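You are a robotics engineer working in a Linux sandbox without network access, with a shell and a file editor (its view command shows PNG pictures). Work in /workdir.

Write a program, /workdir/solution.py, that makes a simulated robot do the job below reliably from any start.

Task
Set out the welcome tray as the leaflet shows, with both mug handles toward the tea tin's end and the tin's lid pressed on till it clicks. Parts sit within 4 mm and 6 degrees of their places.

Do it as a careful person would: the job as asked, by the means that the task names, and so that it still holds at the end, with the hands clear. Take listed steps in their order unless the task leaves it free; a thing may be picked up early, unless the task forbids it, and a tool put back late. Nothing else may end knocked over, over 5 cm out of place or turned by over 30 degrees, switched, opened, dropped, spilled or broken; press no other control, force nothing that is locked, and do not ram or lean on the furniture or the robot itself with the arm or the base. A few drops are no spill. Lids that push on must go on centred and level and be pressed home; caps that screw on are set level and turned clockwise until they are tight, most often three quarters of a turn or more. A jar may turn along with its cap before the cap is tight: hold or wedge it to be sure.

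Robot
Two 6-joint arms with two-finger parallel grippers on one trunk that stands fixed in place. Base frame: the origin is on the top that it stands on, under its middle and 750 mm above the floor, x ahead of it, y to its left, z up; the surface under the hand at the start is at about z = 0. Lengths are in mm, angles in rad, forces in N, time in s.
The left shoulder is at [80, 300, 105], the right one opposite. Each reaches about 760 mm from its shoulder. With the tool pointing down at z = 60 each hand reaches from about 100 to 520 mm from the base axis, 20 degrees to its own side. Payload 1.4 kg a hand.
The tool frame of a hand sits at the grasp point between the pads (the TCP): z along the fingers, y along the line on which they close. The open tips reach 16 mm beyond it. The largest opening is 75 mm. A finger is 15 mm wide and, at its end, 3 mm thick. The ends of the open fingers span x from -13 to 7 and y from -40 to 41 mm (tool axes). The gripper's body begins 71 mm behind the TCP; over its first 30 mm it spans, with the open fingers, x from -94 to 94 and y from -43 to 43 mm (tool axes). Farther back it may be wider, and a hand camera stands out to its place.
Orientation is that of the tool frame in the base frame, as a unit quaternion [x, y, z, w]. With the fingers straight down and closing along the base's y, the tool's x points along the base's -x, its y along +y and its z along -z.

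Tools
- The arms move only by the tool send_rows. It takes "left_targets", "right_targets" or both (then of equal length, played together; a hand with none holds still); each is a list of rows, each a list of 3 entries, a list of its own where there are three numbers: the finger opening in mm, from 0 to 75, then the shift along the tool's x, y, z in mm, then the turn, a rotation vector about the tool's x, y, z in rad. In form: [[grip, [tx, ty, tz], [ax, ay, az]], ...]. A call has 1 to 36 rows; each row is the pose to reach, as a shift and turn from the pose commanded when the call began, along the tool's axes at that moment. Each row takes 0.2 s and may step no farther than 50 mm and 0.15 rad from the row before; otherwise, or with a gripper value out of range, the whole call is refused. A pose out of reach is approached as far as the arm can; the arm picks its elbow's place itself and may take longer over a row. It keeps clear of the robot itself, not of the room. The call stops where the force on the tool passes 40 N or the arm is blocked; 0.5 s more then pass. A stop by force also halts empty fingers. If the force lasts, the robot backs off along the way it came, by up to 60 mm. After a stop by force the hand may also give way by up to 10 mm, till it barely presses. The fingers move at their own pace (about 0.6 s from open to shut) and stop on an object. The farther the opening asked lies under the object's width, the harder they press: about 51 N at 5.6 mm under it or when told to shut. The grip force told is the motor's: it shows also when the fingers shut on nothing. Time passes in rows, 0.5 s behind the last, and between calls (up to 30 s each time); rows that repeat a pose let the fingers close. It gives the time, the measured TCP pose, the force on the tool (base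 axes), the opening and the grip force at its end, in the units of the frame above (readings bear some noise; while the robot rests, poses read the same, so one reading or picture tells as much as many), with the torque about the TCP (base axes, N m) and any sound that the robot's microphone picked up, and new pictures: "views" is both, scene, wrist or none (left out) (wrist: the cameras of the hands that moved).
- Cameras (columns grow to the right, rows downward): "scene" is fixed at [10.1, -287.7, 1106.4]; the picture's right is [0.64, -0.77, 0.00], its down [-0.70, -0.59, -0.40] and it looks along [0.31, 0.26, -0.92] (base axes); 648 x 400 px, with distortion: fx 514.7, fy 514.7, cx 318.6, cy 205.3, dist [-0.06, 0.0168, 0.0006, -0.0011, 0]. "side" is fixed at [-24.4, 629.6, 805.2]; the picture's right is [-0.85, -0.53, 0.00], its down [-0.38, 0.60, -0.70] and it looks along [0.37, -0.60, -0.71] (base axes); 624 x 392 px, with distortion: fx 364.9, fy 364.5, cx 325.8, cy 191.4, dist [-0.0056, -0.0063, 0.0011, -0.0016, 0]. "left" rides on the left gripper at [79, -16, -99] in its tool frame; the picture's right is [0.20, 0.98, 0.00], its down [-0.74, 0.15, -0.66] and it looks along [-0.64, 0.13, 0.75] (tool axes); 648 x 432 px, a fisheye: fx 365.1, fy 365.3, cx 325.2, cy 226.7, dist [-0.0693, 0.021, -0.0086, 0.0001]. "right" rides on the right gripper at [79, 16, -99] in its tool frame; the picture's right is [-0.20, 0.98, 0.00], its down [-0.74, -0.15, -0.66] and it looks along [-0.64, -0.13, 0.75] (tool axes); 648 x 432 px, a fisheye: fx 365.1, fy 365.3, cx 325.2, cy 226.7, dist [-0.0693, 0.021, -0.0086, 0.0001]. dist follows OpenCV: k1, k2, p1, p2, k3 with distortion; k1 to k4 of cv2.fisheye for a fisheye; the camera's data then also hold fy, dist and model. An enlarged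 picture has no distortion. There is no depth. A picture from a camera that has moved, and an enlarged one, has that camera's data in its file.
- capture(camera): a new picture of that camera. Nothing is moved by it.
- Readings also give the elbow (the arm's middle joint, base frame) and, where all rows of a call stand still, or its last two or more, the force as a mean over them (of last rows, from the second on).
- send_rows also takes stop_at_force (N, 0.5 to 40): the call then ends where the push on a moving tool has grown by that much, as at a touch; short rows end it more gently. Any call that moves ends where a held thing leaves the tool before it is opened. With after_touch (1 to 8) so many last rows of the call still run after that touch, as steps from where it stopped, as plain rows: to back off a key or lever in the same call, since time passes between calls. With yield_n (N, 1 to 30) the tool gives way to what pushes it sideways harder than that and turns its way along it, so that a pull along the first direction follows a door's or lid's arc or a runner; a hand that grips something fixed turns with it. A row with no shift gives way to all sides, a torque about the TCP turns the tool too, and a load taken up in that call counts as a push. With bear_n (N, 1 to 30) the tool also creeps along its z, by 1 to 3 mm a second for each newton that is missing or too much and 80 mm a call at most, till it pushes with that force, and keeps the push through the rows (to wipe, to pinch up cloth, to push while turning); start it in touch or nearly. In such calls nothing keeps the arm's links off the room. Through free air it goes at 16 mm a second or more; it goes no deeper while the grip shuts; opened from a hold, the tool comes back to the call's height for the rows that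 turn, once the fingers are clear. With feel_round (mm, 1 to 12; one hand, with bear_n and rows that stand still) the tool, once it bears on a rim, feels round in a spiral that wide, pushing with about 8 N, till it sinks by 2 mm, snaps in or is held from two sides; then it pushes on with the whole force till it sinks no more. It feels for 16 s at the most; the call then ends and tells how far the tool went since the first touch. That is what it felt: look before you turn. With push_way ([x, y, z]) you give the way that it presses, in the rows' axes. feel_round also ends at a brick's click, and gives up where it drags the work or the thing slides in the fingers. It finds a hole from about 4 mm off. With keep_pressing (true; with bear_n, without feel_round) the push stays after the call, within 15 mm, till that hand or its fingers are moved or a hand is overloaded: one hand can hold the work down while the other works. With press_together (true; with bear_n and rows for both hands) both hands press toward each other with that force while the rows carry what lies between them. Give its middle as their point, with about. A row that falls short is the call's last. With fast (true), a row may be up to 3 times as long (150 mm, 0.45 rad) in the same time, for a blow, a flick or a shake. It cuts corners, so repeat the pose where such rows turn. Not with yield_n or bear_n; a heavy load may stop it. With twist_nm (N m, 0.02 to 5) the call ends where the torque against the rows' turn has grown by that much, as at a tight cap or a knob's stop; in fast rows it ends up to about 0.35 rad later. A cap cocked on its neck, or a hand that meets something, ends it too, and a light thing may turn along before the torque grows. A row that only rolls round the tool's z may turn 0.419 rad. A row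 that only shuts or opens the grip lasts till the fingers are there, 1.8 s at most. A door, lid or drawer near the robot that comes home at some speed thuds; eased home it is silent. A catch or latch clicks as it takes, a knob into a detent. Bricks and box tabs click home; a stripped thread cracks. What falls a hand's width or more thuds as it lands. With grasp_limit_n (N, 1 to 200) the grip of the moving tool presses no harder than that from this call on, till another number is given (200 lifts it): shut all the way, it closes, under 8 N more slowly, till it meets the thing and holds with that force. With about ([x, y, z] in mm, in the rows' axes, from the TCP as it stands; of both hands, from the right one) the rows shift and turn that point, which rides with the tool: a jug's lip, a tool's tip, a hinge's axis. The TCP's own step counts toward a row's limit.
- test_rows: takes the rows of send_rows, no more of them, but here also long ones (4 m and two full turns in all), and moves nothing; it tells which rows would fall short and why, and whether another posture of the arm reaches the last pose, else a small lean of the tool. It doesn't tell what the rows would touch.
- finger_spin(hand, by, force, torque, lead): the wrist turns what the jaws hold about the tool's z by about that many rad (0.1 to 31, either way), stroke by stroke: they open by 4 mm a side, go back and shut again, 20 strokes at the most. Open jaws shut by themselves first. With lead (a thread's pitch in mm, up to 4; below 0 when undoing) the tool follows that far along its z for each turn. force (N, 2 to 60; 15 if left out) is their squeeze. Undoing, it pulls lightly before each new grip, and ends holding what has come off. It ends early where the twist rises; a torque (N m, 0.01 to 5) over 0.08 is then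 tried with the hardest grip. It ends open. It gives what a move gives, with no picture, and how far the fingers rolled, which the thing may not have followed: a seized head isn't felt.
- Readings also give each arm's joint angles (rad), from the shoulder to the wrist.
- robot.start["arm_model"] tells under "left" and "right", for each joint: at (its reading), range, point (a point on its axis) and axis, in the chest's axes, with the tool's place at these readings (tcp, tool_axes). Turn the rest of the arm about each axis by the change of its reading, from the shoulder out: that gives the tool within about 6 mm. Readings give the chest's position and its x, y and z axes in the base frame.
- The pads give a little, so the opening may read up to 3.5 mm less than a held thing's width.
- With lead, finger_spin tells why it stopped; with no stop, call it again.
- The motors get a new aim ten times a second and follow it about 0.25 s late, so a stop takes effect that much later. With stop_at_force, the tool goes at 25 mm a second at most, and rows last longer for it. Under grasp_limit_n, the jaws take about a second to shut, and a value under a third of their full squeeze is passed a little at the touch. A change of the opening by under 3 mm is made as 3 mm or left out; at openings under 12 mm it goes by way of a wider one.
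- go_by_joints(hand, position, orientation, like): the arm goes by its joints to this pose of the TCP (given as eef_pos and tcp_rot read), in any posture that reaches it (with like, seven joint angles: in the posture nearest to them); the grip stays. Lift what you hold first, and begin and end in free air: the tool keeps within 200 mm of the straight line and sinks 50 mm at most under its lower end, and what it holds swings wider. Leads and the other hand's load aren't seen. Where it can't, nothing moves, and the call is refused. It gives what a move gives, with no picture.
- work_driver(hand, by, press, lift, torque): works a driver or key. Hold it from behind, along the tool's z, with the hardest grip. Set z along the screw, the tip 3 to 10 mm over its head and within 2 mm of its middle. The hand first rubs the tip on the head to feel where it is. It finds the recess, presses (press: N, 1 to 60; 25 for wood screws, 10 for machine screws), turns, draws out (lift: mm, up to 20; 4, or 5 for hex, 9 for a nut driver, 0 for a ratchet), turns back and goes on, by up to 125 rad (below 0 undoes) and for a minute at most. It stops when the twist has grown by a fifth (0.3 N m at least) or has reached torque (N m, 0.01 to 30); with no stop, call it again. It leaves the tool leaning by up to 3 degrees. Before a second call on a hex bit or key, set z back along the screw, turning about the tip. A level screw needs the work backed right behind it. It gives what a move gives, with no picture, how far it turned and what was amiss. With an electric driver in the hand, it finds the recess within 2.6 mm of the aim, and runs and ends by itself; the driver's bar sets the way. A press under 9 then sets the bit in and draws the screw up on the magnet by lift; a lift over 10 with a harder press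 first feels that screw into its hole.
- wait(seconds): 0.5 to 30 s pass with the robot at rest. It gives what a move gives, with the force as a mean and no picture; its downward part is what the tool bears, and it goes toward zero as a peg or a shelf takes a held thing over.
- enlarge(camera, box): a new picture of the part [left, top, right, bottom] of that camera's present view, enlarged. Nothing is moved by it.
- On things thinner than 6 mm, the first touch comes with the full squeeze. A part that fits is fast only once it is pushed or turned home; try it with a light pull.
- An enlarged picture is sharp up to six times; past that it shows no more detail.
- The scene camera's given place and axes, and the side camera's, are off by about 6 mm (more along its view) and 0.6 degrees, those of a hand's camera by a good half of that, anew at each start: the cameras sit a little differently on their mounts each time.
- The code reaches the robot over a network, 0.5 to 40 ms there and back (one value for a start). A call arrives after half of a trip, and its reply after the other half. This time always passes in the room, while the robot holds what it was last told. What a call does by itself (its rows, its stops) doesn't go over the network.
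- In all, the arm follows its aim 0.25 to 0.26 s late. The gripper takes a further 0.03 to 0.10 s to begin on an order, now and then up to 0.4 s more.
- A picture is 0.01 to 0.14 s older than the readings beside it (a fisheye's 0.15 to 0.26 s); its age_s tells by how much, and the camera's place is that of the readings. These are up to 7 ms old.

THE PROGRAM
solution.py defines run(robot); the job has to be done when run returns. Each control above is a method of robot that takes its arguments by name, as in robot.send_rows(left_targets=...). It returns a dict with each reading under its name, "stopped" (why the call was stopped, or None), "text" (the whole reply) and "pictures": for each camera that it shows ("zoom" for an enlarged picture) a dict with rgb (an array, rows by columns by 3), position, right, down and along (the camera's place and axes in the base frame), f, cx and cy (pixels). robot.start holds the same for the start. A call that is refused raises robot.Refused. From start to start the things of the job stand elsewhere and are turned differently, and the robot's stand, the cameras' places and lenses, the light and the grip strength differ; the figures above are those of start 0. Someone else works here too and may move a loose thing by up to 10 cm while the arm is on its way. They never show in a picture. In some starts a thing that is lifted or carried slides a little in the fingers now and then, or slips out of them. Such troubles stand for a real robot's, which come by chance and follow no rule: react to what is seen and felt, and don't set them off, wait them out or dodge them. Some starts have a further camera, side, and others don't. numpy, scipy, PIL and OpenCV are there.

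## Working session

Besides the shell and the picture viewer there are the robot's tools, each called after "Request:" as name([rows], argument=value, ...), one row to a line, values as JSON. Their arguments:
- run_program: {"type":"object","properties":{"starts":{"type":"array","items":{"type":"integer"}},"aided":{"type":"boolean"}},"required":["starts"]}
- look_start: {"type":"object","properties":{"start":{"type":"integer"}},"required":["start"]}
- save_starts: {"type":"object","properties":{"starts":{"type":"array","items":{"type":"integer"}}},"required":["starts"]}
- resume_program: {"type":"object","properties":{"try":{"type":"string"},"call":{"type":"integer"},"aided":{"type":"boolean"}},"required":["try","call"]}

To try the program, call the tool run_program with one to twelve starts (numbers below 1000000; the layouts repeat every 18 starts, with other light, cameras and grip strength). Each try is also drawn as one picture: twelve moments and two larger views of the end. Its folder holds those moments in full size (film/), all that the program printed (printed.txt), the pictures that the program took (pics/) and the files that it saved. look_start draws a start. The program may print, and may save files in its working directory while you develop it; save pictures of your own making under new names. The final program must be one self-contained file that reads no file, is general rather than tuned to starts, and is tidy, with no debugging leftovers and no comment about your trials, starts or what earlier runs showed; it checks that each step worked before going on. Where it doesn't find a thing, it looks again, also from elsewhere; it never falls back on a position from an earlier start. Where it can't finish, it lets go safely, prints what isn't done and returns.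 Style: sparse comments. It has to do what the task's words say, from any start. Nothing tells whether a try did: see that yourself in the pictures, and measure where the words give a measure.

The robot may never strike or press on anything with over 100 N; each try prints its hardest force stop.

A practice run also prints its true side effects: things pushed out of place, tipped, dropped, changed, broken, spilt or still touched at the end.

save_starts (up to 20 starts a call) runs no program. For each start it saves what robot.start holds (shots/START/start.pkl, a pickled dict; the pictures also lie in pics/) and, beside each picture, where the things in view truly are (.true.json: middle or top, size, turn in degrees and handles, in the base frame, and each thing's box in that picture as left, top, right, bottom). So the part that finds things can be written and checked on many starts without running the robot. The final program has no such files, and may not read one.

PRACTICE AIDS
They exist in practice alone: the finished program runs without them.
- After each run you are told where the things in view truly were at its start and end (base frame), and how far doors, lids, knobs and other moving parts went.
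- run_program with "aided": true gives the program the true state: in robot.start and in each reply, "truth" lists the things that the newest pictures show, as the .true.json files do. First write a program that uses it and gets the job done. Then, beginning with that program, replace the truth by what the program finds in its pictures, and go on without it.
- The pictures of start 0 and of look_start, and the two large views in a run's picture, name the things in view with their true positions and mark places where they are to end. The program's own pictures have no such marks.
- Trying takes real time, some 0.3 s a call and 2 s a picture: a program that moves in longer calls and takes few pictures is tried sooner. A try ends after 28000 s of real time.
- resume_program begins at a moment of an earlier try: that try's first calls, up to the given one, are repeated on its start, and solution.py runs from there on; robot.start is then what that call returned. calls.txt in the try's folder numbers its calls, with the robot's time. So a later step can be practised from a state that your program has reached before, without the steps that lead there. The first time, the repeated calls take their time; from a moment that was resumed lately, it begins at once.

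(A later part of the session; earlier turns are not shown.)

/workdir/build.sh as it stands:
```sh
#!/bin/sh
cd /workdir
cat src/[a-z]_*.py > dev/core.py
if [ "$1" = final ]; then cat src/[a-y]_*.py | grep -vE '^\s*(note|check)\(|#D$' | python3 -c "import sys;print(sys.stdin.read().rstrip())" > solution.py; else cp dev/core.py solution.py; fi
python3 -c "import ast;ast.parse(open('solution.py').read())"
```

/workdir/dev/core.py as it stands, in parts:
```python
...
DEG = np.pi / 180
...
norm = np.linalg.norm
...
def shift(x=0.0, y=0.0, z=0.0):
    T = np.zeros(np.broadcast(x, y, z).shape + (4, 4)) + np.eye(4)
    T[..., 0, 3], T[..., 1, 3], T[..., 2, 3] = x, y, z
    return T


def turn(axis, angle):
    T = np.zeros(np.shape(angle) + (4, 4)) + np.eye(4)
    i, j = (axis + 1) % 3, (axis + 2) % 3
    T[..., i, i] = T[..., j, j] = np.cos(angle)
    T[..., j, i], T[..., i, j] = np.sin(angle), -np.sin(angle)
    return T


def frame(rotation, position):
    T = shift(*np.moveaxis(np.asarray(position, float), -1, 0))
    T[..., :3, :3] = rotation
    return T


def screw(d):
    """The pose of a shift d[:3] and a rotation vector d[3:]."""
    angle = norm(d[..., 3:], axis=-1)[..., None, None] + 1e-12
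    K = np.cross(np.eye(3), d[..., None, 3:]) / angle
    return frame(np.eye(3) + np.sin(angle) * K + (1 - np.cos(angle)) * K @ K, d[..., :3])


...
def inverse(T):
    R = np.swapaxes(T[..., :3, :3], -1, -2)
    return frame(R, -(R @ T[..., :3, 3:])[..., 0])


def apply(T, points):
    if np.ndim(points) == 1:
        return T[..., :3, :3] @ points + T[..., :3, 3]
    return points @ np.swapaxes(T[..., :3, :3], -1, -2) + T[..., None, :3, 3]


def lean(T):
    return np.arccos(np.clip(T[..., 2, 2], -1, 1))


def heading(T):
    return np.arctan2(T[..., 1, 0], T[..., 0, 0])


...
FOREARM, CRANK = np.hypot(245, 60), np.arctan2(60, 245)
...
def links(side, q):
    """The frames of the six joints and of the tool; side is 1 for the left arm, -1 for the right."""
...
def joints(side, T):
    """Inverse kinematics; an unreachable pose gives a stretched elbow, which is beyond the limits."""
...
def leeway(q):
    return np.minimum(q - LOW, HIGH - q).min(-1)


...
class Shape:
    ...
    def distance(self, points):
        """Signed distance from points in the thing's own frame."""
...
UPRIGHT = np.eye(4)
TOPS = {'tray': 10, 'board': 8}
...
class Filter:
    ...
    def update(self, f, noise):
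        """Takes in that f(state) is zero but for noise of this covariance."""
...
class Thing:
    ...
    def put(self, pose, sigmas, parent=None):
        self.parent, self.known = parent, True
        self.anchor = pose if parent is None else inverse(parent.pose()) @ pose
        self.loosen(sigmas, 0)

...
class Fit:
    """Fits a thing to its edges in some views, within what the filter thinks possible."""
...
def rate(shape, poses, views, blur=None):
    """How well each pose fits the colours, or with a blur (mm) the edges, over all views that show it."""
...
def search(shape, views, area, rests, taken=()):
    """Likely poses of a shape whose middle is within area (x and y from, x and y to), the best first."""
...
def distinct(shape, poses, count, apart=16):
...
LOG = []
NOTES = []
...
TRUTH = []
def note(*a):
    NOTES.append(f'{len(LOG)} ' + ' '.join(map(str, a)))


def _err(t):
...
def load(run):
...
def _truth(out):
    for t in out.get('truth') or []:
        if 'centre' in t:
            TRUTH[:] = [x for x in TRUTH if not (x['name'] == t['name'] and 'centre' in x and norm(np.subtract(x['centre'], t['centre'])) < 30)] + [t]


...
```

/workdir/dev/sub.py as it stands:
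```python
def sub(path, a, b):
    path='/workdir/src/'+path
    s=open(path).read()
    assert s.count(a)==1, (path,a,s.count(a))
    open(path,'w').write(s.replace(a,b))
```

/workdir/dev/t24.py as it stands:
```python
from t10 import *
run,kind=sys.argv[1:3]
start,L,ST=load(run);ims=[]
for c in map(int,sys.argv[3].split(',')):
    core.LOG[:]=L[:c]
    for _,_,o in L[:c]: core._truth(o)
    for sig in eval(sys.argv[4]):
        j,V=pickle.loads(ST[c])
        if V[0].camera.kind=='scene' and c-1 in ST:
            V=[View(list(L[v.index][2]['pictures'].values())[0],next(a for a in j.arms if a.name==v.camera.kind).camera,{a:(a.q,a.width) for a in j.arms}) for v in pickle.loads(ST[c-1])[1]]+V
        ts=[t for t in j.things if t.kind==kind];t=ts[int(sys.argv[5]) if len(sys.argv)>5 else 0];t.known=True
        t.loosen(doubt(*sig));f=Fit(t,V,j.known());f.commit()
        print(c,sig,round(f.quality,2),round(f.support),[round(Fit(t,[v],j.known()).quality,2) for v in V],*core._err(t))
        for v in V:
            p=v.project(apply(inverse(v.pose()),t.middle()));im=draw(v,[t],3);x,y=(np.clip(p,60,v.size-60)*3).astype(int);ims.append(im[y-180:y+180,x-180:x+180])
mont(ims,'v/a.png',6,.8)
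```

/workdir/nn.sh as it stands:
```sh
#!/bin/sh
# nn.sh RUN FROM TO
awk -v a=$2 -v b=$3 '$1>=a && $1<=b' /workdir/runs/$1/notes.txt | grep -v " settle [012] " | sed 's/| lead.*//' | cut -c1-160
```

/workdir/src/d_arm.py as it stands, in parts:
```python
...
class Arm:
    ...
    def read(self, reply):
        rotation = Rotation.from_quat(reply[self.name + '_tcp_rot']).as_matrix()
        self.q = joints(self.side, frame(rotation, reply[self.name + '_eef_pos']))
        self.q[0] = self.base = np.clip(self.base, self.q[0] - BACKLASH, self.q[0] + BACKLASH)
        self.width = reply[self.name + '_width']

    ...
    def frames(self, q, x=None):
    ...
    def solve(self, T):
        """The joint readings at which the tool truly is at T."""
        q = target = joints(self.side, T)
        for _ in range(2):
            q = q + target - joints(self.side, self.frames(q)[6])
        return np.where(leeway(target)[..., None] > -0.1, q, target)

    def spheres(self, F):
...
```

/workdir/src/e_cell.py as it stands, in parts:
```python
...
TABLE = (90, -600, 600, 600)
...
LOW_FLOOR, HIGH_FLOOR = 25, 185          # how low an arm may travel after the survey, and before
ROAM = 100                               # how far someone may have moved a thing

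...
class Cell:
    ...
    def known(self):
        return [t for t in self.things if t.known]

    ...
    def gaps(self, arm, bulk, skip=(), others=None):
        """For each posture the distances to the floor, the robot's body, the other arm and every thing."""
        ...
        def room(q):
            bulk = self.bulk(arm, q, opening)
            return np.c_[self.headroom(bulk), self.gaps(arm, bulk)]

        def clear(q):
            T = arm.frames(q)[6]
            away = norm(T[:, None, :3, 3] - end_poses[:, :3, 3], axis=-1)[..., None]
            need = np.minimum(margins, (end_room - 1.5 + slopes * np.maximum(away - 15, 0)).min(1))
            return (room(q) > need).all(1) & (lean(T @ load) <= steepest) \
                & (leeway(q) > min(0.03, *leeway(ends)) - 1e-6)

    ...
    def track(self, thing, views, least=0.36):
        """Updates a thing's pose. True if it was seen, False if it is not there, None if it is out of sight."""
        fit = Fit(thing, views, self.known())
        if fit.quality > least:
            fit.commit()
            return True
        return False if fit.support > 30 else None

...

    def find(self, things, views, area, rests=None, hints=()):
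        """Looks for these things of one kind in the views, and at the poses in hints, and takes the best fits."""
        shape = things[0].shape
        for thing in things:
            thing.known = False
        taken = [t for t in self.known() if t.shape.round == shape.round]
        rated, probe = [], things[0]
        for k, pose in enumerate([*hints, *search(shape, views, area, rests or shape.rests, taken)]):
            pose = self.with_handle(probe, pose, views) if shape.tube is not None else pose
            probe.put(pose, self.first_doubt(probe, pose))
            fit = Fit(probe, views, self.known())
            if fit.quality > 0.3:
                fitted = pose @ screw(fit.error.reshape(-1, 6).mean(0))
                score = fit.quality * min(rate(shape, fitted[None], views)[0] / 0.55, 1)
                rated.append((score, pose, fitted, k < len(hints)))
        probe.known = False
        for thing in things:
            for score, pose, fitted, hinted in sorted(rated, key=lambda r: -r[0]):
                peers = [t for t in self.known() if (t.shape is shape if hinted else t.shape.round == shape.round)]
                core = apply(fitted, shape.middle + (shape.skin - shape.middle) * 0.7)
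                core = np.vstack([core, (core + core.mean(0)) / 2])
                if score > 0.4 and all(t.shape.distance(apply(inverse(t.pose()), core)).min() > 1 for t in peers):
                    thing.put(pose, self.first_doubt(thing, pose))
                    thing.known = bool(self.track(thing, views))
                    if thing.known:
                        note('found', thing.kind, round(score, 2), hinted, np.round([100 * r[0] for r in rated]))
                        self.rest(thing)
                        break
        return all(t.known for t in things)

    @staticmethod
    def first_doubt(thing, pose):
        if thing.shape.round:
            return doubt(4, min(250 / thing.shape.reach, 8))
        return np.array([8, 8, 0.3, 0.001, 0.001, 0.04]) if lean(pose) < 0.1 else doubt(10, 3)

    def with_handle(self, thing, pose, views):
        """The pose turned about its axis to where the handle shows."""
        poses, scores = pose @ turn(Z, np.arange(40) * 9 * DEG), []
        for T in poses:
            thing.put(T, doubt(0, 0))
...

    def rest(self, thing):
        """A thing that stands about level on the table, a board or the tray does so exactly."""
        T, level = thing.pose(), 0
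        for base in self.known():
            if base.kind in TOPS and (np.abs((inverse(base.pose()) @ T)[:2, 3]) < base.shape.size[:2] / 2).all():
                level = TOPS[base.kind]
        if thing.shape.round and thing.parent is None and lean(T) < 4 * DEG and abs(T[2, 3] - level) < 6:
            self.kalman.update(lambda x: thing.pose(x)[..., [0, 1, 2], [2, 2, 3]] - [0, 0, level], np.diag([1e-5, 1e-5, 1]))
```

View /workdir/v/a.png

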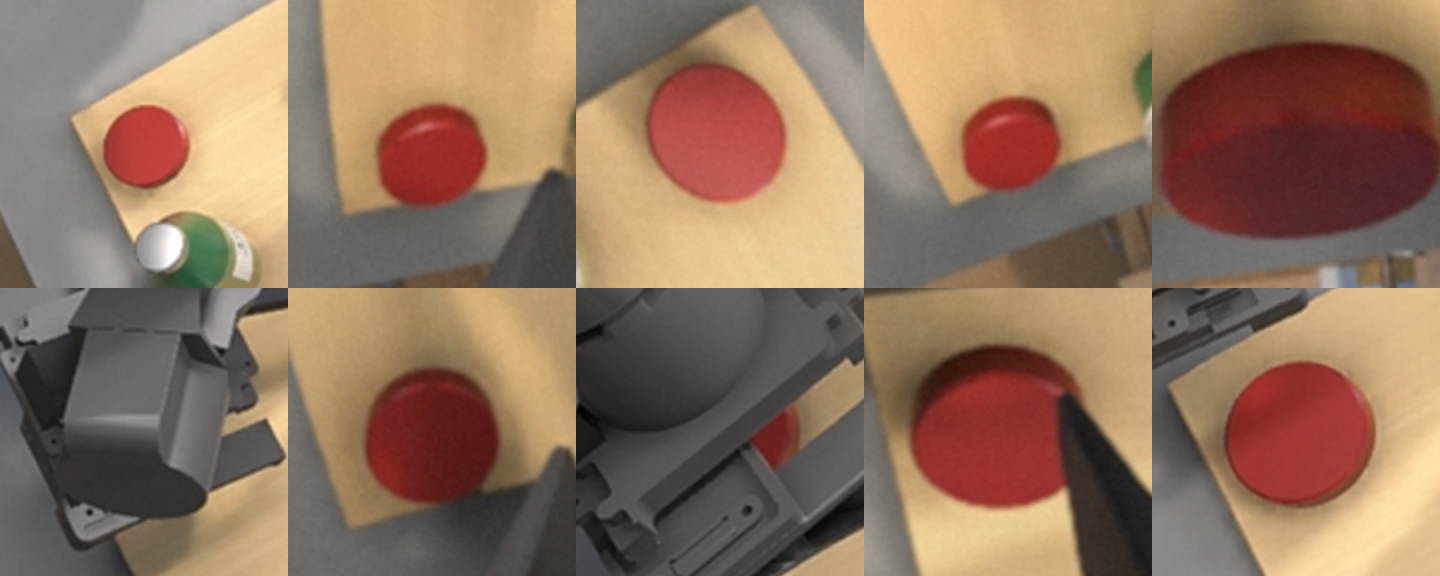

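```bash
cd /workdir && ./nn.sh 016_start14 222 280 | head -40; grep -E "^45 " runs/016_start14/notes.txt | grep -E "infuser [0-9t]" ; echo; ./nn.sh 016_start2 236 330 | head -120
```

```text
222 plan mug 6.7 left direct [-15.8  -9.7 122.1  72.   11.7 109.2] 7
227 follow infuser lid 0.64 71 2
227 follow mug 0.56 390 2
227 follow mug 0.66 157 2
227 follow infuser 0.0 0 2
227 UNSEEN infuser true [378.0, 339.0, 43.0] 0 err [ 1.5 -8.9  0. ] 0.3
227 follow infuser 0.65 301 2
230 follow mug 0.54 251 1
230 approach mug true [258.0, 241.0, 51.0] 0 err [ 1.9 -8.8  0.2] -0.3 
234 follow mug 0.51 236 1
234 approach mug true [258.0, 241.0, 51.0] 0 err [ 1.9 -8.9  0.2] -0.3 
235 width mug 67.0
241 follow mug 0.48 283 2
241 follow tray 0.63 973 2
242 follow infuser lid 0.64 82 3
242 follow mug 0.56 190 3
242 follow infuser 0.27 41 3
242 GONE infuser MISSING
242 follow infuser 0.59 394 3
242 lifted mug true [259.0, 241.0, 77.0] 1 err [ 2.1 -9.   2. ] -0.8 
247 follow mug 0.51 324 2
247 follow tray 0.66 1252 2
247 hover mug true [303.0, -77.0, 84.0] 1 err [ 2.1 -9.8  1.1] -0.3 | miss [ 1.3  0.6 32.2] 0.1 0.3 | host [ 1.9 -9.   2.2] 0.0 
253 follow mug 0.52 335 2
253 follow tray 0.64 1275 2
253 hover mug true [302.0, -78.0, 69.0] 1 err [  1.5 -10.    0.9] -1.0 | miss [-0.5 -0.4 16.9] 0.2 0.1 | host [ 1.9 -9.4  2.2] -0.0 
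257 settle 3 0.8 0.3
262 follow mug 0.54 306 2
262 down mug true [302.0, -78.0, 53.0] 0 err [ 1.1 -9.9  1.2] -0.3 | miss [-0.6 -0.3  1.1] 0.4 0.3 | host [ 1.9 -9.4  2.2] -0.0 
268 follow mug 0.56 399 2
268 released mug true [302.0, -78.0, 53.0] 0 err [ 0.8 -9.1  1.5] -0.3 | miss [-1.   0.6  1.4] 0.3 0.3 | host [ 2.  -9.4  2.2] -0.0 
276 found infuser 0.62 True [62. 62. 62. 34. 33. 33. 30.]
276 located infuser true [378.0, 339.0, 43.0] 0 err [ 1.9 -8.5 -1.9] 0.1
276 plan mug 2.1 left direct [ 17.8 -12.7 125.3  66.7  -7.8 -99.2] 6
45 found infuser 0.55 False [53. 55.]
45 found infuser 0.53 False [53. 55.]
45 survey infuser true [378.0, 339.0, 43.0] 0 err [ 1.6 -8.9  0. ] 0.3
45 survey infuser true [373.0, 239.0, 43.0] 0 err [ 1.6 -8.7 -0.6] 0.2

239 follow mug 0.42 248 2
239 follow tray 0.67 495 2
240 follow infuser lid 0.75 83 3
240 follow mug 0.62 284 3
240 follow infuser 0.68 249 3
240 follow infuser 0.64 80 3
240 lifted mug true [215.0, 333.0, 76.0] 0 err [ 3.8 -7.1  1.6] 0.0 
245 follow mug 0.44 381 2
245 follow tray 0.56 521 2
245 hover mug true [364.0, -53.0, 86.0] 1 err [ 6.9 -4.5  0.2] -0.2 | miss [ 0.9  0.2 33.9] 0.9 0.3 | host [ 5.5 -5.9  2.1] 0.0 
252 settle 5 4.2 0.1
255 follow mug 0.46 390 2
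255 follow tray 0.57 510 2
255 hover mug true [367.0, -56.0, 71.0] 0 err [ 6.4 -5.4  0.4] 0.0 | miss [ 2.8 -3.6 19. ] 0.3 0.0 | host [ 5.8 -5.9  2.1] 0.0 
261 settle 5 5.0 0.2
264 follow mug 0.45 390 2
264 follow tray 0.6 520 2
264 hover mug true [366.0, -54.0, 65.0] 0 err [ 7.  -5.3  0.4] -0.1 | miss [ 1.8 -0.9 12.9] 0.5 0.1 | host [ 5.9 -6.   2. ] 0.0 
270 settle 5 3.2 0.2
273 follow mug 0.45 389 2
273 follow tray 0.57 508 2
273 hover mug true [367.0, -55.0, 70.0] 0 err [ 6.9 -5.9  0.5] 0.0 | miss [ 3.  -2.7 18.1] 0.1 0.1 | host [ 6. -6.  2.] -0.0 
279 settle 5 2.9 0.2
282 follow mug 0.45 391 2
282 follow tray 0.57 515 2
282 hover mug true [366.0, -56.0, 70.0] 0 err [ 6.8 -5.1  0.1] 0.0 | miss [ 1.7 -3.  17.8] 0.1 0.0 | host [ 6.1 -6.   2. ] -0.0 
282 TROUBLE the mug is not seen over its place
285 follow mug 0.46 390 2
285 follow tray 0.59 516 2
286 lifted mug true [366.0, -56.0, 70.0] 0 err [ 6.8 -5.1  0.2] 0.1 
287 TROUBLE out of the left arm's reach
289 follow mug 0.42 249 1
290 lifted mug true [372.0, -57.0, 72.0] 2 err [ 7.3 -5.2 -0.8] 0.3 
291 route left 9 [60. 60.]
294 follow mug 0.45 249 1
294 hover mug true [199.0, -142.0, 60.0] 1 err [ 8.2 -6.8  3.4] 0.3 | miss [-0.3 -2.1 21. ] 0.4 0.3 
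297 follow mug 0.49 248 1
297 hover mug true [200.0, -141.0, 43.0] 1 err [ 7.5 -6.8  3.6] -0.0 | miss [-0.1 -0.9  4.1] 0.2 0.0 
302 settle 4 1.1 0.3
306 follow mug 0.45 248 1
306 down mug true [200.0, -140.0, 43.0] 1 err [ 7.5 -7.3  3.5] -0.2 | miss [-0.1 -1.8  4.4] 2.0 0.2 
311 follow mug 0.61 264 1
311 released mug true [201.0, -140.0, 43.0] 0 err [ 7.6 -7.8  4.1] 0.1 | miss [ 0.5 -1.8  5. ] 1.6 0.1 
311 plan mug 0.6 right direct [ 45.7 -16.9 129.5  57.1   4.8  14. ] 7
317 follow infuser lid 0.63 131 2
317 follow mug 0.63 345 2
320 follow mug 0.63 239 1
320 approach mug true [201.0, -140.0, 43.0] 0 err [ 6.8 -5.3  1.3] 0.3 
323 follow mug 0.58 239 1
323 approach mug true [201.0, -140.0, 43.0] 0 err [ 6.8 -5.2  1.4] 0.2 
324 width mug 66.7
330 follow mug 0.55 205 2
330 follow tray 0.64 1060 2
```

```bash
cd /workdir && python3 dev/t24.py 016_start14 infuser 242 "[(0.3,0.3),(3,3)]" 1 2>&1 | cut -c1-200
```

```text
242 (0.3, 0.3) 0.58 394 [np.float64(0.63), np.float64(0.3), np.float64(0.71)] true [372.0, 239.0, 43.0] 0 err [ 2.2 -8.9 -0.3] 0.2
242 (3, 3) 0.58 394 [np.float64(0.63), np.float64(0.3), np.float64(0.71)] true [372.0, 239.0, 43.0] 0 err [ 2.1 -9.  -0.1] 0.2
```

View /workdir/v/a.png

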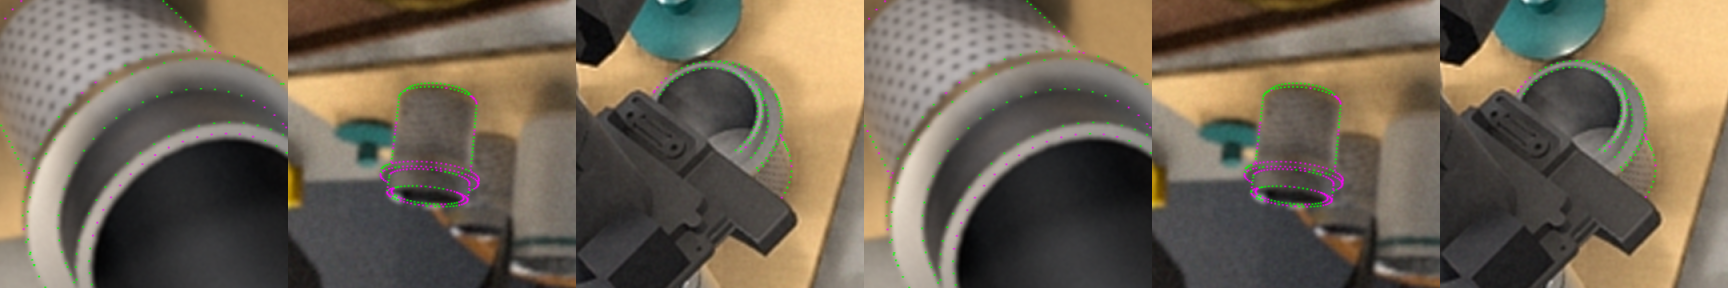

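```bash
cd /workdir && cat dev/t26.py; grep -E "^2[23][0-9] plan" runs/016_start2/notes.txt; python3 dev/t26.py 016_start2 240 288 | cut -c1-220
```

```text
from t10 import *
start,L,ST=load(sys.argv[1]);C={}
for i,(n,k,o) in enumerate(L[:int(sys.argv[3])]):
    if n!='send_rows': continue
    s='left' if 'left_targets' in k else 'right';side=1 if s=='left' else -1
    P=lambda o:frame(Rotation.from_quat(o[s+'_tcp_rot']).as_matrix(),o[s+'_eef_pos'])
    r=k[s+'_targets'][-1];C[s]=C.get(s,P(start))@screw(np.r_[r[1],r[2]])
    if i>=int(sys.argv[2]): print(i,s,len(k[s+'_targets']),'pos',o[s+'_eef_pos'],'q',(joints(side,P(o))/DEG).round(1),'lead',((joints(side,C[s])-joints(side,P(o)))*1000).round(),'F',o[s+'_contact_force'],o['stopped'],o.get('heard'))
221 plan mug 1.3 left direct [ 12.7 -26.6 134.   58.4  -6.  -21.5] 7
240 left 36 pos [363.9, -65.8, 123.8] q [-50.5  45.4  40.7  77.2   1.1   6.3] lead [-2. -8. -5. -9.  2.  7.] F [-1.8, 3.2, -3.8] None None
241 left 2 pos [366.9, -66.8, 123.2] q [-50.2  46.1  39.7  77.3   1.4   6.4] lead [  3.  -0. -19.   4.   6.   2.] F [-0.8, -0.9, -1.4] None None
245 left 5 pos [369.2, -70.1, 104.3] q [-50.1  47.1  42.2  74.6   1.7   6.4] lead [  3.  -2. -19.   2.   5.  -2.] F [1.2, -1.1, -1.1] None None
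246 left 2 pos [369.9, -70.3, 107.2] q [-50.1  47.5  40.8  75.5   1.7   6.2] lead [  3.  -4. -15.  -1.   7.   0.] F [-3.0, 2.2, -2.8] None None
247 left 2 pos [370.3, -69.6, 106.6] q [-49.8  47.5  41.   75.4   2.2   6.4] lead [ -1.  -4. -12.   1.   2.   2.] F [-5.8, 6.9, -4.5] None None
248 left 2 pos [369.0, -71.3, 107.6] q [-50.1  47.9  40.1  75.9   2.1   6.4] lead [ -4. -10.  -2.  -6.  -5.  -4.] F [-2.2, 2.2, -2.9] None None
249 left 2 pos [368.0, -72.1, 105.1] q [-50.3  47.5  41.4  75.    1.8   6.4] lead [ -2. -13. -14.   3.  -4.  -5.] F [-1.8, 2.4, -2.3] None None
250 left 2 pos [369.8, -70.2, 109.5] q [-50.   47.6  40.2  76.    1.9   6.3] lead [ -3. -15.  -3.  -6.  -5.  -5.] F [3.0, -4.1, -0.3] None None
251 left 2 pos [369.1, -71.5, 108.4] q [-50.2  47.5  40.7  75.5   1.8   6.2] lead [ -1. -15.  -1.  -4.  -5.  -4.] F [1.6, -0.6, -0.6] None None
255 left 2 pos [368.9, -70.3, 105.9] q [-50.   47.6  41.1  75.4   2.    6. ] lead [ 1. -8. -3. -3.  1. -1.] F [0.3, 0.5, -2.7] None None
256 left 2 pos [368.8, -70.3, 103.5] q [-50.   47.8  41.3  75.3   2.    6.1] lead [  3. -11. -15.   4.   2.   5.] F [5.5, -7.4, 1.7] None None
257 left 2 pos [370.2, -69.8, 109.5] q [-49.9  47.5  40.3  75.9   2.    6.1] lead [  2. -15.  -6.  -2.   3.   6.] F [0.8, -3.0, -1.0] None None
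258 left 2 pos [370.1, -69.6, 107.2] q [-49.9  47.7  40.5  75.8   1.9   6.5] lead [  3. -13.   0.  -7.   5.   2.] F [-3.8, 4.4, -4.9] None None
259 left 2 pos [370.2, -70.5, 109.5] q [-49.9  47.9  39.7  76.2   2.2   6.3] lead [  2. -22.  19. -18.   2.  -1.] F [2.6, -3.0, -1.1] None None
260 left 2 pos [370.0, -68.6, 102.4] q [-49.8  47.6  41.8  75.1   2.1   6.3] lead [  1. -22.  -1.  -7.  -3.  -2.] F [1.3, -2.6, -1.0] None None
264 left 2 pos [370.0, -68.9, 104.7] q [-49.8  47.7  41.1  75.5   2.2   6.3] lead [  0. -26.   8. -13.   0.  -5.] F [-1.8, 0.1, -2.5] None None
265 left 2 pos [369.3, -71.3, 108.7] q [-50.   47.   41.4  75.    2.1   6.3] lead [ -2. -18.  -5.  -3.  -0.  -6.] F [3.9, -3.1, -0.6] None None
266 left 2 pos [369.0, -71.0, 108.3] q [-50.   47.   41.5  75.    2.2   6.1] lead [ -4.  -7. -15.   4.  -1.  -5.] F [1.1, -0.4, 0.2] None None
267 left 2 pos [368.3, -70.5, 108.8] q [-50.1  47.3  40.9  75.6   2.    6.2] lead [ -3.  -4. -13.   1.   0.   1.] F [-1.4, 1.4, -2.8] None None
268 left 2 pos [368.4, -70.8, 107.0] q [-50.1  47.7  40.5  75.8   2.    6.1] lead [-3. -8. -1. -7.  1.  1.] F [-2.0, 0.9, -3.8] None None
269 left 2 pos [368.8, -71.3, 107.2] q [-50.1  48.   39.9  76.1   2.    6.1] lead [ -2. -21.  16. -17.   3.   2.] F [-1.6, 2.4, -3.9] None None
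273 left 2 pos [367.9, -71.4, 102.7] q [-50.1  48.   41.   75.5   2.3   6.1] lead [ -3. -19.   4.  -9.   1.   2.] F [5.3, -6.3, 1.0] None None
274 left 2 pos [367.2, -71.4, 105.5] q [-50.3  47.6  41.1  75.5   2.    6.3] lead [ -1. -21.  -2.  -6.   0.   1.] F [-5.4, 6.1, -5.2] None None
275 left 2 pos [369.4, -70.7, 109.1] q [-49.9  47.6  40.3  75.8   2.3   6.2] lead [  1. -15.   5.  -8.   1.  -2.] F [-1.9, 0.9, -3.5] None None
276 left 2 pos [369.0, -70.5, 106.9] q [-50.   47.5  41.   75.4   2.1   6. ] lead [  3. -12.   2.  -7.  -1.   1.] F [0.3, -1.5, -0.6] None None
277 left 2 pos [369.1, -70.0, 105.8] q [-50.   47.7  40.8  75.6   2.1   6. ] lead [  2. -12.  -3.  -5.  -0.   6.] F [-5.2, 6.6, -4.7] None None
278 left 2 pos [369.1, -70.2, 107.0] q [-50.   47.4  41.   75.4   2.1   6.1] lead [ 3. -8. -9. -0. -0.  7.] F [-1.7, 1.6, -2.9] None None
286 left 8 pos [376.1, -71.8, 114.6] q [-49.4  57.   21.1  87.1   2.8   8.5] lead [  4. -11.  -1.  -4.   6.   2.] F [-2.9, 3.5, -3.4] None None
```

```bash
cd /workdir && python3 - <<'E'
import sys; sys.path.insert(0,'dev')
from core import *
start,L,ST=load('016_start2')
for i in list(range(240,246))+list(range(250,256))+list(range(260,265))+list(range(268,274))+list(range(278,286)):
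    n,k,o=L[i]
    if 'left_eef_pos' in o: print(i,n,o['time_s'],o['left_eef_pos'],o['left_joint angles'],o['left_contact_force'], [x for x in o['text'].split('\n') if 'reach' in x or 'short' in x])
E
```

```text
240 send_rows 389.2 [363.9, -65.8, 123.8] [0.881, 0.792, 0.0, 0.712, 1.346, 1.553, -0.11] [-1.8, 3.2, -3.8] []
241 send_rows 390.2 [366.9, -66.8, 123.2] [0.876, 0.805, 0.0, 0.691, 1.351, 1.548, -0.112] [-0.8, -0.9, -1.4] []
242 wait 391.2 [366.9, -66.8, 123.2] [0.876, 0.806, 0.0, 0.689, 1.351, 1.548, -0.112] [-1.0, 0.9, -2.4] []
245 send_rows 393.6 [369.2, -70.1, 104.3] [0.874, 0.819, 0.0, 0.744, 1.299, 1.541, -0.11] [1.2, -1.1, -1.1] []
250 send_rows 398.3 [369.8, -70.2, 109.5] [0.873, 0.829, 0.0, 0.703, 1.325, 1.538, -0.108] [3.0, -4.1, -0.3] []
251 send_rows 399.2 [369.1, -71.5, 108.4] [0.874, 0.831, 0.0, 0.707, 1.319, 1.539, -0.108] [1.6, -0.6, -0.6] []
252 wait 400.3 [369.1, -71.5, 108.4] [0.874, 0.831, 0.0, 0.707, 1.319, 1.539, -0.108] [1.1, -0.7, -1.6] []
255 send_rows 401.9 [368.9, -70.3, 105.9] [0.873, 0.831, 0.0, 0.716, 1.318, 1.536, -0.106] [0.3, 0.5, -2.7] []
260 send_rows 406.6 [370.0, -68.6, 102.4] [0.869, 0.833, 0.0, 0.728, 1.311, 1.534, -0.11] [1.3, -2.6, -1.0] []
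261 wait 407.6 [370.0, -68.6, 102.3] [0.869, 0.833, 0.0, 0.728, 1.311, 1.534, -0.11] [1.8, -2.4, -0.9] []
264 send_rows 409.2 [370.0, -68.9, 104.7] [0.869, 0.833, 0.0, 0.717, 1.318, 1.534, -0.11] [-1.8, 0.1, -2.5] []
268 send_rows 412.9 [368.4, -70.8, 107.0] [0.874, 0.831, 0.0, 0.712, 1.319, 1.534, -0.108] [-2.0, 0.9, -3.8] []
269 send_rows 413.9 [368.8, -71.3, 107.2] [0.874, 0.838, 0.0, 0.696, 1.328, 1.534, -0.108] [-1.6, 2.4, -3.9] []
270 wait 414.9 [368.8, -71.3, 107.2] [0.874, 0.838, 0.0, 0.696, 1.328, 1.534, -0.108] [-1.6, 2.5, -2.6] []
273 send_rows 416.5 [367.9, -71.4, 102.7] [0.874, 0.836, 0.0, 0.717, 1.316, 1.531, -0.106] [5.3, -6.3, 1.0] []
278 send_rows 421.3 [369.1, -70.2, 107.0] [0.873, 0.829, 0.0, 0.714, 1.318, 1.536, -0.106] [-1.7, 1.6, -2.9] []
279 wait 422.3 [369.2, -70.2, 107.1] [0.873, 0.829, 0.0, 0.714, 1.318, 1.536, -0.106] [-2.1, 0.8, -3.1] []
282 wait 424.4 [369.2, -70.2, 107.1] [0.873, 0.829, 0.0, 0.714, 1.318, 1.536, -0.106] [-1.5, 3.1, -2.9] []
```

```bash
cd /workdir && cat > dev/t29.py <<'E'
from t10 import *
start,L,ST=load(sys.argv[1]);C={}
for i,(n,k,o) in enumerate(L[:int(sys.argv[3])]):
    if n!='send_rows': continue
    s='left' if 'left_targets' in k else 'right';side=1 if s=='left' else -1
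    P=lambda o:frame(Rotation.from_quat(o[s+'_tcp_rot']).as_matrix(),o[s+'_eef_pos'])
    r=k[s+'_targets'][-1];C[s]=C.get(s,P(start))@screw(np.r_[r[1],r[2]])
    a=np.array(o[s+'_joint angles'])[[0,1,3,4,5,6]]
    if i>=int(sys.argv[2]): print(i,'cmd',C[s][:3,3],'pos',o[s+'_eef_pos'],'qc',(joints(side,C[s])*1000).round().astype(int),'q',(joints(side,P(o))*1000).round().astype(int),(a*1000).astype(int))
E
python3 dev/t29.py 016_start2 240 280 | cut -c1-220
```

```text
240 cmd [364.8 -68.8 128.9] pos [363.9, -65.8, 123.8] qc [-884  785  706 1338   20  118] q [-881  793  711 1347   18  110] [ 881  792  712 1346 1553 -110]
241 cmd [368.7 -68.2 128.4] pos [366.9, -66.8, 123.2] qc [-873  804  674 1352   30  113] q [-876  804  693 1349   24  111] [ 876  805  691 1351 1548 -112]
245 cmd [371.5 -72.1 110.6] pos [369.2, -70.1, 104.3] qc [-872  820  718 1303   35  109] q [-874  822  737 1302   30  111] [ 874  819  744 1299 1541 -110]
246 cmd [371.8 -72.2 112.8] pos [369.9, -70.3, 107.2] qc [-871  826  698 1316   37  108] q [-874  830  713 1317   29  107] [ 873  827  717 1312 1541 -106]
247 cmd [371.2 -71.4 111.7] pos [370.3, -69.6, 106.6] qc [-870  825  703 1317   39  114] q [-870  829  715 1316   38  112] [ 869  831  714 1316 1532 -112]
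248 cmd [369.2 -73.6 113.2] pos [369.0, -71.3, 107.6] qc [-878  825  698 1319   32  108] q [-874  835  701 1325   37  112] [ 874  833  705 1323 1534 -112]
249 cmd [368.5 -73.9 115. ] pos [368.0, -72.1, 105.1] qc [-881  815  709 1312   28  106] q [-879  829  723 1309   32  111] [ 878  831  719 1311 1539 -110]
250 cmd [370.4 -72.1 117.4] pos [369.8, -70.2, 109.5] qc [-875  816  698 1320   28  104] q [-872  831  701 1326   34  110] [ 873  829  703 1325 1538 -108]
251 cmd [370.1 -72.  115.6] pos [369.1, -71.5, 108.4] qc [-876  814  708 1314   27  104] q [-876  829  710 1317   32  108] [ 874  831  707 1319 1539 -108]
255 cmd [369.9 -71.2 110.7] pos [368.9, -70.3, 105.9] qc [-872  822  714 1313   36  103] q [-873  830  717 1316   35  105] [ 873  831  716 1318 1536 -106]
256 cmd [371.  -70.7 112.7] pos [368.8, -70.3, 103.5] qc [-870  822  705 1318   37  111] q [-873  833  720 1314   35  106] [ 873  834  719 1314 1538 -106]
257 cmd [371.8 -70.3 118.1] pos [370.2, -69.8, 109.5] qc [-868  814  698 1322   38  113] q [-870  829  704 1324   35  107] [ 871  829  703 1325 1536 -106]
258 cmd [371.8 -70.3 113.5] pos [370.1, -69.6, 107.2] qc [-868  820  707 1316   38  115] q [-871  833  707 1323   34  113] [ 871  833  709 1323 1536 -113]
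259 cmd [371.4 -70.6 115.1] pos [370.2, -70.5, 109.5] qc [-868  814  712 1312   40  109] q [-871  836  693 1330   38  109] [ 871  834  696 1328 1534 -110]
260 cmd [371.6 -69.6 113. ] pos [370.0, -68.6, 102.4] qc [-868  809  728 1303   34  108] q [-869  831  729 1310   37  110] [ 869  833  728 1311 1534 -110]
264 cmd [370.9 -70.1 114.9] pos [370.0, -68.9, 104.7] qc [-869  806  726 1305   38  105] q [-869  832  718 1318   38  110] [ 869  833  717 1318 1534 -110]
265 cmd [369.2 -73.4 118.4] pos [369.3, -71.3, 108.7] qc [-876  803  717 1305   37  103] q [-873  821  723 1308   37  109] [ 873  820  724 1307 1534 -108]
266 cmd [368.7 -73.3 115.5] pos [369.0, -71.0, 108.3] qc [-877  814  710 1313   37  102] q [-873  821  725 1308   38  107] [ 873  820  724 1309 1532 -108]
267 cmd [368.5 -73.  114.2] pos [368.3, -70.5, 108.8] qc [-877  821  700 1321   36  108] q [-874  826  713 1320   36  108] [ 874  824  716 1319 1534 -108]
268 cmd [368.4 -73.1 111.3] pos [368.4, -70.8, 107.0] qc [-877  825  706 1317   36  109] q [-875  833  707 1323   35  107] [ 874  831  712 1319 1534 -108]
269 cmd [368.5 -73.1 112.9] pos [368.8, -71.3, 107.2] qc [-877  818  712 1312   38  110] q [-875  839  696 1329   35  107] [ 874  838  696 1328 1534 -108]
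273 cmd [367.4 -73.5 110.5] pos [367.9, -71.4, 102.7] qc [-878  819  719 1308   41  109] q [-875  838  715 1317   40  107] [ 874  836  717 1316 1531 -106]
274 cmd [368.  -72.8 115.9] pos [367.2, -71.4, 105.5] qc [-878  810  715 1312   36  110] q [-877  831  717 1318   36  109] [ 878  829  721 1316 1534 -108]
275 cmd [370.3 -71.3 114.9] pos [369.4, -70.7, 109.1] qc [-870  815  709 1315   40  106] q [-871  830  704 1323   40  108] [ 871  829  707 1321 1531 -108]
276 cmd [370.9 -70.4 111.8] pos [369.0, -70.5, 106.9] qc [-870  817  717 1310   35  106] q [-873  829  715 1317   36  105] [ 873  829  714 1318 1532 -105]
277 cmd [371.3 -70.2 112.3] pos [369.1, -70.0, 105.8] qc [-870  820  710 1316   36  112] q [-872  833  712 1320   36  105] [ 873  831  717 1316 1536 -106]
278 cmd [371.6 -70.3 113.2] pos [369.1, -70.2, 107.0] qc [-869  820  707 1316   36  114] q [-872  828  716 1317   36  107] [ 873  829  714 1318 1536 -106]
```

```bash
cd /workdir && cat > dev/t30.py <<'E'
from t10 import *
import glob,os
rows=[]
for run in sys.argv[1:]:
    start,L,ST=load(run)
    for line in open(f'runs/{run}/notes.txt'):
        w=line.split()
        if len(w)>3 and w[1]=='settle':
            c=int(w[0])-1
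            if L[c][0]!='send_rows': continue
            s='left' if 'left_targets' in L[c][1] else 'right'
            rows.append((L[c][2][s+'_joint angles'][3]-CRANK,int(w[2]),float(w[3])))
    del L,ST
R=np.array(rows)
for a,b in zip([0,.5,.6,.7,.8,.9,1,1.2,1.5,1.8,2.1],[.5,.6,.7,.8,.9,1,1.2,1.5,1.8,2.1,3]):
    m=R[(R[:,0]>=a)&(R[:,0]<b)]
    if len(m): print(a,b,len(m),'mean k %.1f'%m[:,1].mean(),'k5 %.2f'%(m[:,1]==5).mean(),'off %.1f max %.1f'%(m[:,2].mean(),m[:,2].max()))
E
python3 dev/t30.py $(ls runs | grep -E "^01[56]")
```

```text
0 0.5 8 mean k 2.8 k5 0.50 off 2.7 max 5.0
0.5 0.6 13 mean k 2.0 k5 0.15 off 1.8 max 6.0
0.6 0.7 17 mean k 1.2 k5 0.00 off 1.2 max 2.6
0.7 0.8 23 mean k 1.3 k5 0.00 off 1.1 max 3.0
0.8 0.9 33 mean k 1.0 k5 0.00 off 1.0 max 2.6
0.9 1 38 mean k 1.3 k5 0.03 off 1.0 max 3.3
1 1.2 88 mean k 0.7 k5 0.00 off 1.0 max 2.6
1.2 1.5 174 mean k 0.7 k5 0.00 off 0.9 max 2.5
1.5 1.8 185 mean k 0.6 k5 0.00 off 0.9 max 2.4
1.8 2.1 107 mean k 0.4 k5 0.00 off 0.8 max 1.6
2.1 3 55 mean k 0.6 k5 0.02 off 0.9 max 2.6
```

```bash
cd /workdir && cp -r src src_016 && cp dev/core.py dev/core_016.py && cat > /tmp/e.py <<'E'
import sys; sys.path.insert(0,'dev')
from sub import sub
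sub('d_arm.py','''        q = target = joints(self.side, T)
        for _ in range(2):
            q = q + target - joints(self.side, self.frames(q)[6])
        return np.where(leeway(target)[..., None] > -0.1, q, target)
''','''        q = joints(self.side, T)
        for _ in range(3):
            q = joints(self.side, T @ inverse(self.frames(q)[6]) @ links(self.side, q)[6])
        return q
''')
sub('f_plan.py','''            cost[fine] = np.where(gaps.min(1) > -3, tight.sum(1), np.inf) \\
                + np.maximum(0.25 - room[fine], 0) ** 2 * 60 + np.abs(Q[0, fine, 4:]) @ [0.8, 0.4]
''','''            stretch = np.maximum(CRANK + 0.75 - Q[::2, fine, 2].mean(0), 0)
            cost[fine] = np.where(gaps.min(1) > -3, tight.sum(1), np.inf) + 80 * stretch ** 2 \\
                + 60 * np.maximum(0.25 - room[fine], 0) ** 2 + np.abs(Q[0, fine, 4:]) @ [0.8, 0.4]
''')
s=open('src/e_cell.py').read()
a=s.index('    def find(self');b=s.index('    @staticmethod\n    def first_doubt')
s=s[:a]+'''    def find(self, things, views, area, rests=None, hints=()):
        """Looks for these things of one kind in the views, and at the poses in hints, and takes the best fits."""
        shape, probe, rated = things[0].shape, things[0], []
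        for thing in things:
            thing.known = False

        def weigh(pose, sigmas, favour=1.0, hinted=False):
            probe.put(pose, sigmas)
            fit, probe.known = Fit(probe, views, self.known()), False
            if fit.quality > 0.3:
                fitted = pose @ screw(fit.error.reshape(-1, 6).mean(0))
                skin = apply(fitted, shape.skin)
                sunk = max((self.level(skin) - skin[:, 2]).max() - 3, 0) * shape.round
                score = fit.quality * min(rate(shape, fitted[None], views)[0] / 0.55, 1) / (1 + (sunk / 10) ** 2)
                rated.append((score * favour, pose, sigmas, fitted, hinted))
                rated.sort(key=lambda candidate: -candidate[0])

        taken = [t for t in self.known() if t.shape.round == shape.round]
        for k, pose in enumerate([*hints, *search(shape, views, area, rests or shape.rests, taken)]):
            pose = self.with_handle(probe, pose, views) if shape.tube is not None else pose
            weigh(pose, self.first_doubt(probe, pose), 0.85 if lean(pose) > 2.3 else 1, k < len(hints))
        upright = [fitted for *_, fitted, hinted in rated if shape.round and not hinted and lean(fitted) < 0.5]
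        for pose in distinct(shape, np.reshape(upright, (-1, 4, 4)), 3):
            middle = apply(pose, shape.middle * [0, 0, 1])
            weigh(shift(*middle[:2], self.level(middle)) @ turn(Z, heading(pose)), LEVEL, 1.08)
        for thing in things:
            for score, pose, sigmas, fitted, hinted in rated:
                peers = [t for t in self.known() if (t.shape is shape if hinted else t.shape.round == shape.round)]
                core = apply(fitted, shape.middle + (shape.skin - shape.middle) * 0.7)
                core = np.vstack([core, (core + core.mean(0)) / 2])
                if score > 0.4 and all(t.shape.distance(apply(inverse(t.pose()), core)).min() > 1 for t in peers):
                    thing.put(pose, sigmas)
                    thing.known = bool(self.track(thing, views))
                    if thing.known:
                        note('found', thing.kind, round(score, 2), hinted, sigmas is LEVEL, np.round([100 * r[0] for r in rated]))
                        self.rest(thing)
                        break
        return all(t.known for t in things)

'''+s[b:]
a=s.index('    def rest(self')
s=s[:a]+'''    def level(self, points):
        """The height of the table, board or tray under points."""
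        height = np.zeros(points.shape[:-1])
        for base in self.known():
            if base.kind in TOPS:
                inside = (np.abs(apply(inverse(base.pose()), points)[..., :2]) < base.shape.size[:2] / 2).all(-1)
                height = np.where(inside, TOPS[base.kind], height)
        return height

    def rest(self, thing):
        """A thing that stands about level on the table, a board or the tray does so exactly."""
        T = thing.pose()
        level = self.level(T[:3, 3])
        if thing.shape.round and thing.parent is None and lean(T) < 4 * DEG and abs(T[2, 3] - level) < 6:
            self.kalman.update(lambda x: thing.pose(x)[..., [0, 1, 2], [2, 2, 3]] - [0, 0, level], np.diag([1e-5, 1e-5, 1]))


'''
s=s.replace("ROAM = 100 ","LEVEL = np.array([4, 4, 1.5, 0.005, 0.005, 0.1])\nROAM = 100 ")
open('src/e_cell.py','w').write(s)
E
python3 /tmp/e.py && ./build.sh && cat > dev/t31.py <<'E'
from t10 import *
# redo the survey's find from the recorded state: RUN [CALL]
for run in sys.argv[1:]:
    start,L,ST=load(run)
    c=int([l for l in open(f'runs/{run}/notes.txt') if ' survey ' in l][0].split()[0]);k=max(x for x in ST if x<=c)
    core.LOG[:]=L[:k];core.TRUTH[:]=start['truth']
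    for _,_,o in L[:c]: core._truth(o)
    j,V=pickle.loads(ST[k]);V=j.all_views;del ST;t0=time.time();NOTES.clear()
    for kind,parts in j.parts.items():
        j.find(parts,V,TABLE,None if kind=='bottle' else [UPRIGHT])
    E=[core._err(t) for p in j.parts.values() for t in p if t.known];m=np.median([e[4] for e in E],0)
    print(run,len(E),round(time.time()-t0),'s',[(e[2],e[5],round(norm(e[4]-m),1)) for e in E if e[2] or abs(e[5])>2 or norm(e[4]-m)>3],' '.join(n.split()[-len(n.split()[2:]):][0][:3]+n.split(' [')[0].split()[-3][1:]+'FL'[n.split(' [')[0].endswith('True')] for n in NOTES))
E
python3 dev/t31.py 016_start11 016_start17 016_start14 016_start2 2>&1 | sed 's/np.float64//g' | cut -c1-260 & python3 dev/t31.py 016_start15 016_start9 016_start10 016_start13 2>&1 | sed 's/np.float64//g' | cut -c1-260; wait
```

```text
016_start15 10 66 s [(80, (0.7), (4.1)), (0, (0.0), (5.4)), (0, (-0.5), (3.3)), (0, (0.2), (3.1))] bot.63L bot.5F tin.67L tin.73L inf.72L inf.53L mug.67L mug.65L inf.64L inf.62L
016_start9 10 59 s [] bot.64L bot.63L tin.67L tin.8L inf.72L inf.56L mug.74L mug.68L inf.64L inf.6L
016_start10 10 64 s [] bot.58F bot.58L tin.65L tin.8L inf.66L inf.59L mug.64L mug.64L inf.66L inf.6L
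016_start13 10 74 s [(0, (0.1), (3.4))] bot.59F bot.52F tin.64F tin.8L inf.7L inf.6L mug.76L mug.74L inf.67L inf.63L
016_start11 10 68 s [] bot.62L bot.59L tin.68L tin.73L inf.68L inf.62L mug.68L mug.59L inf.66L inf.57L
016_start17 10 61 s [(80, (0.9), (2.5)), (15, (1.5), (1.5))] bot.59L bot.49F tin.62L tin.54F inf.74L inf.56L mug.65L mug.62L inf.6L inf.56L
016_start14 10 74 s [(18, (-1.1), (0.6))] bot.67L bot.56L tin.58F tin.77L inf.72L inf.55L mug.71L mug.63L inf.59L inf.58L
016_start2 10 70 s [] bot.64L bot.61L tin.66L tin.82L inf.71L inf.6L mug.72L mug.7L inf.63L inf.62L
```

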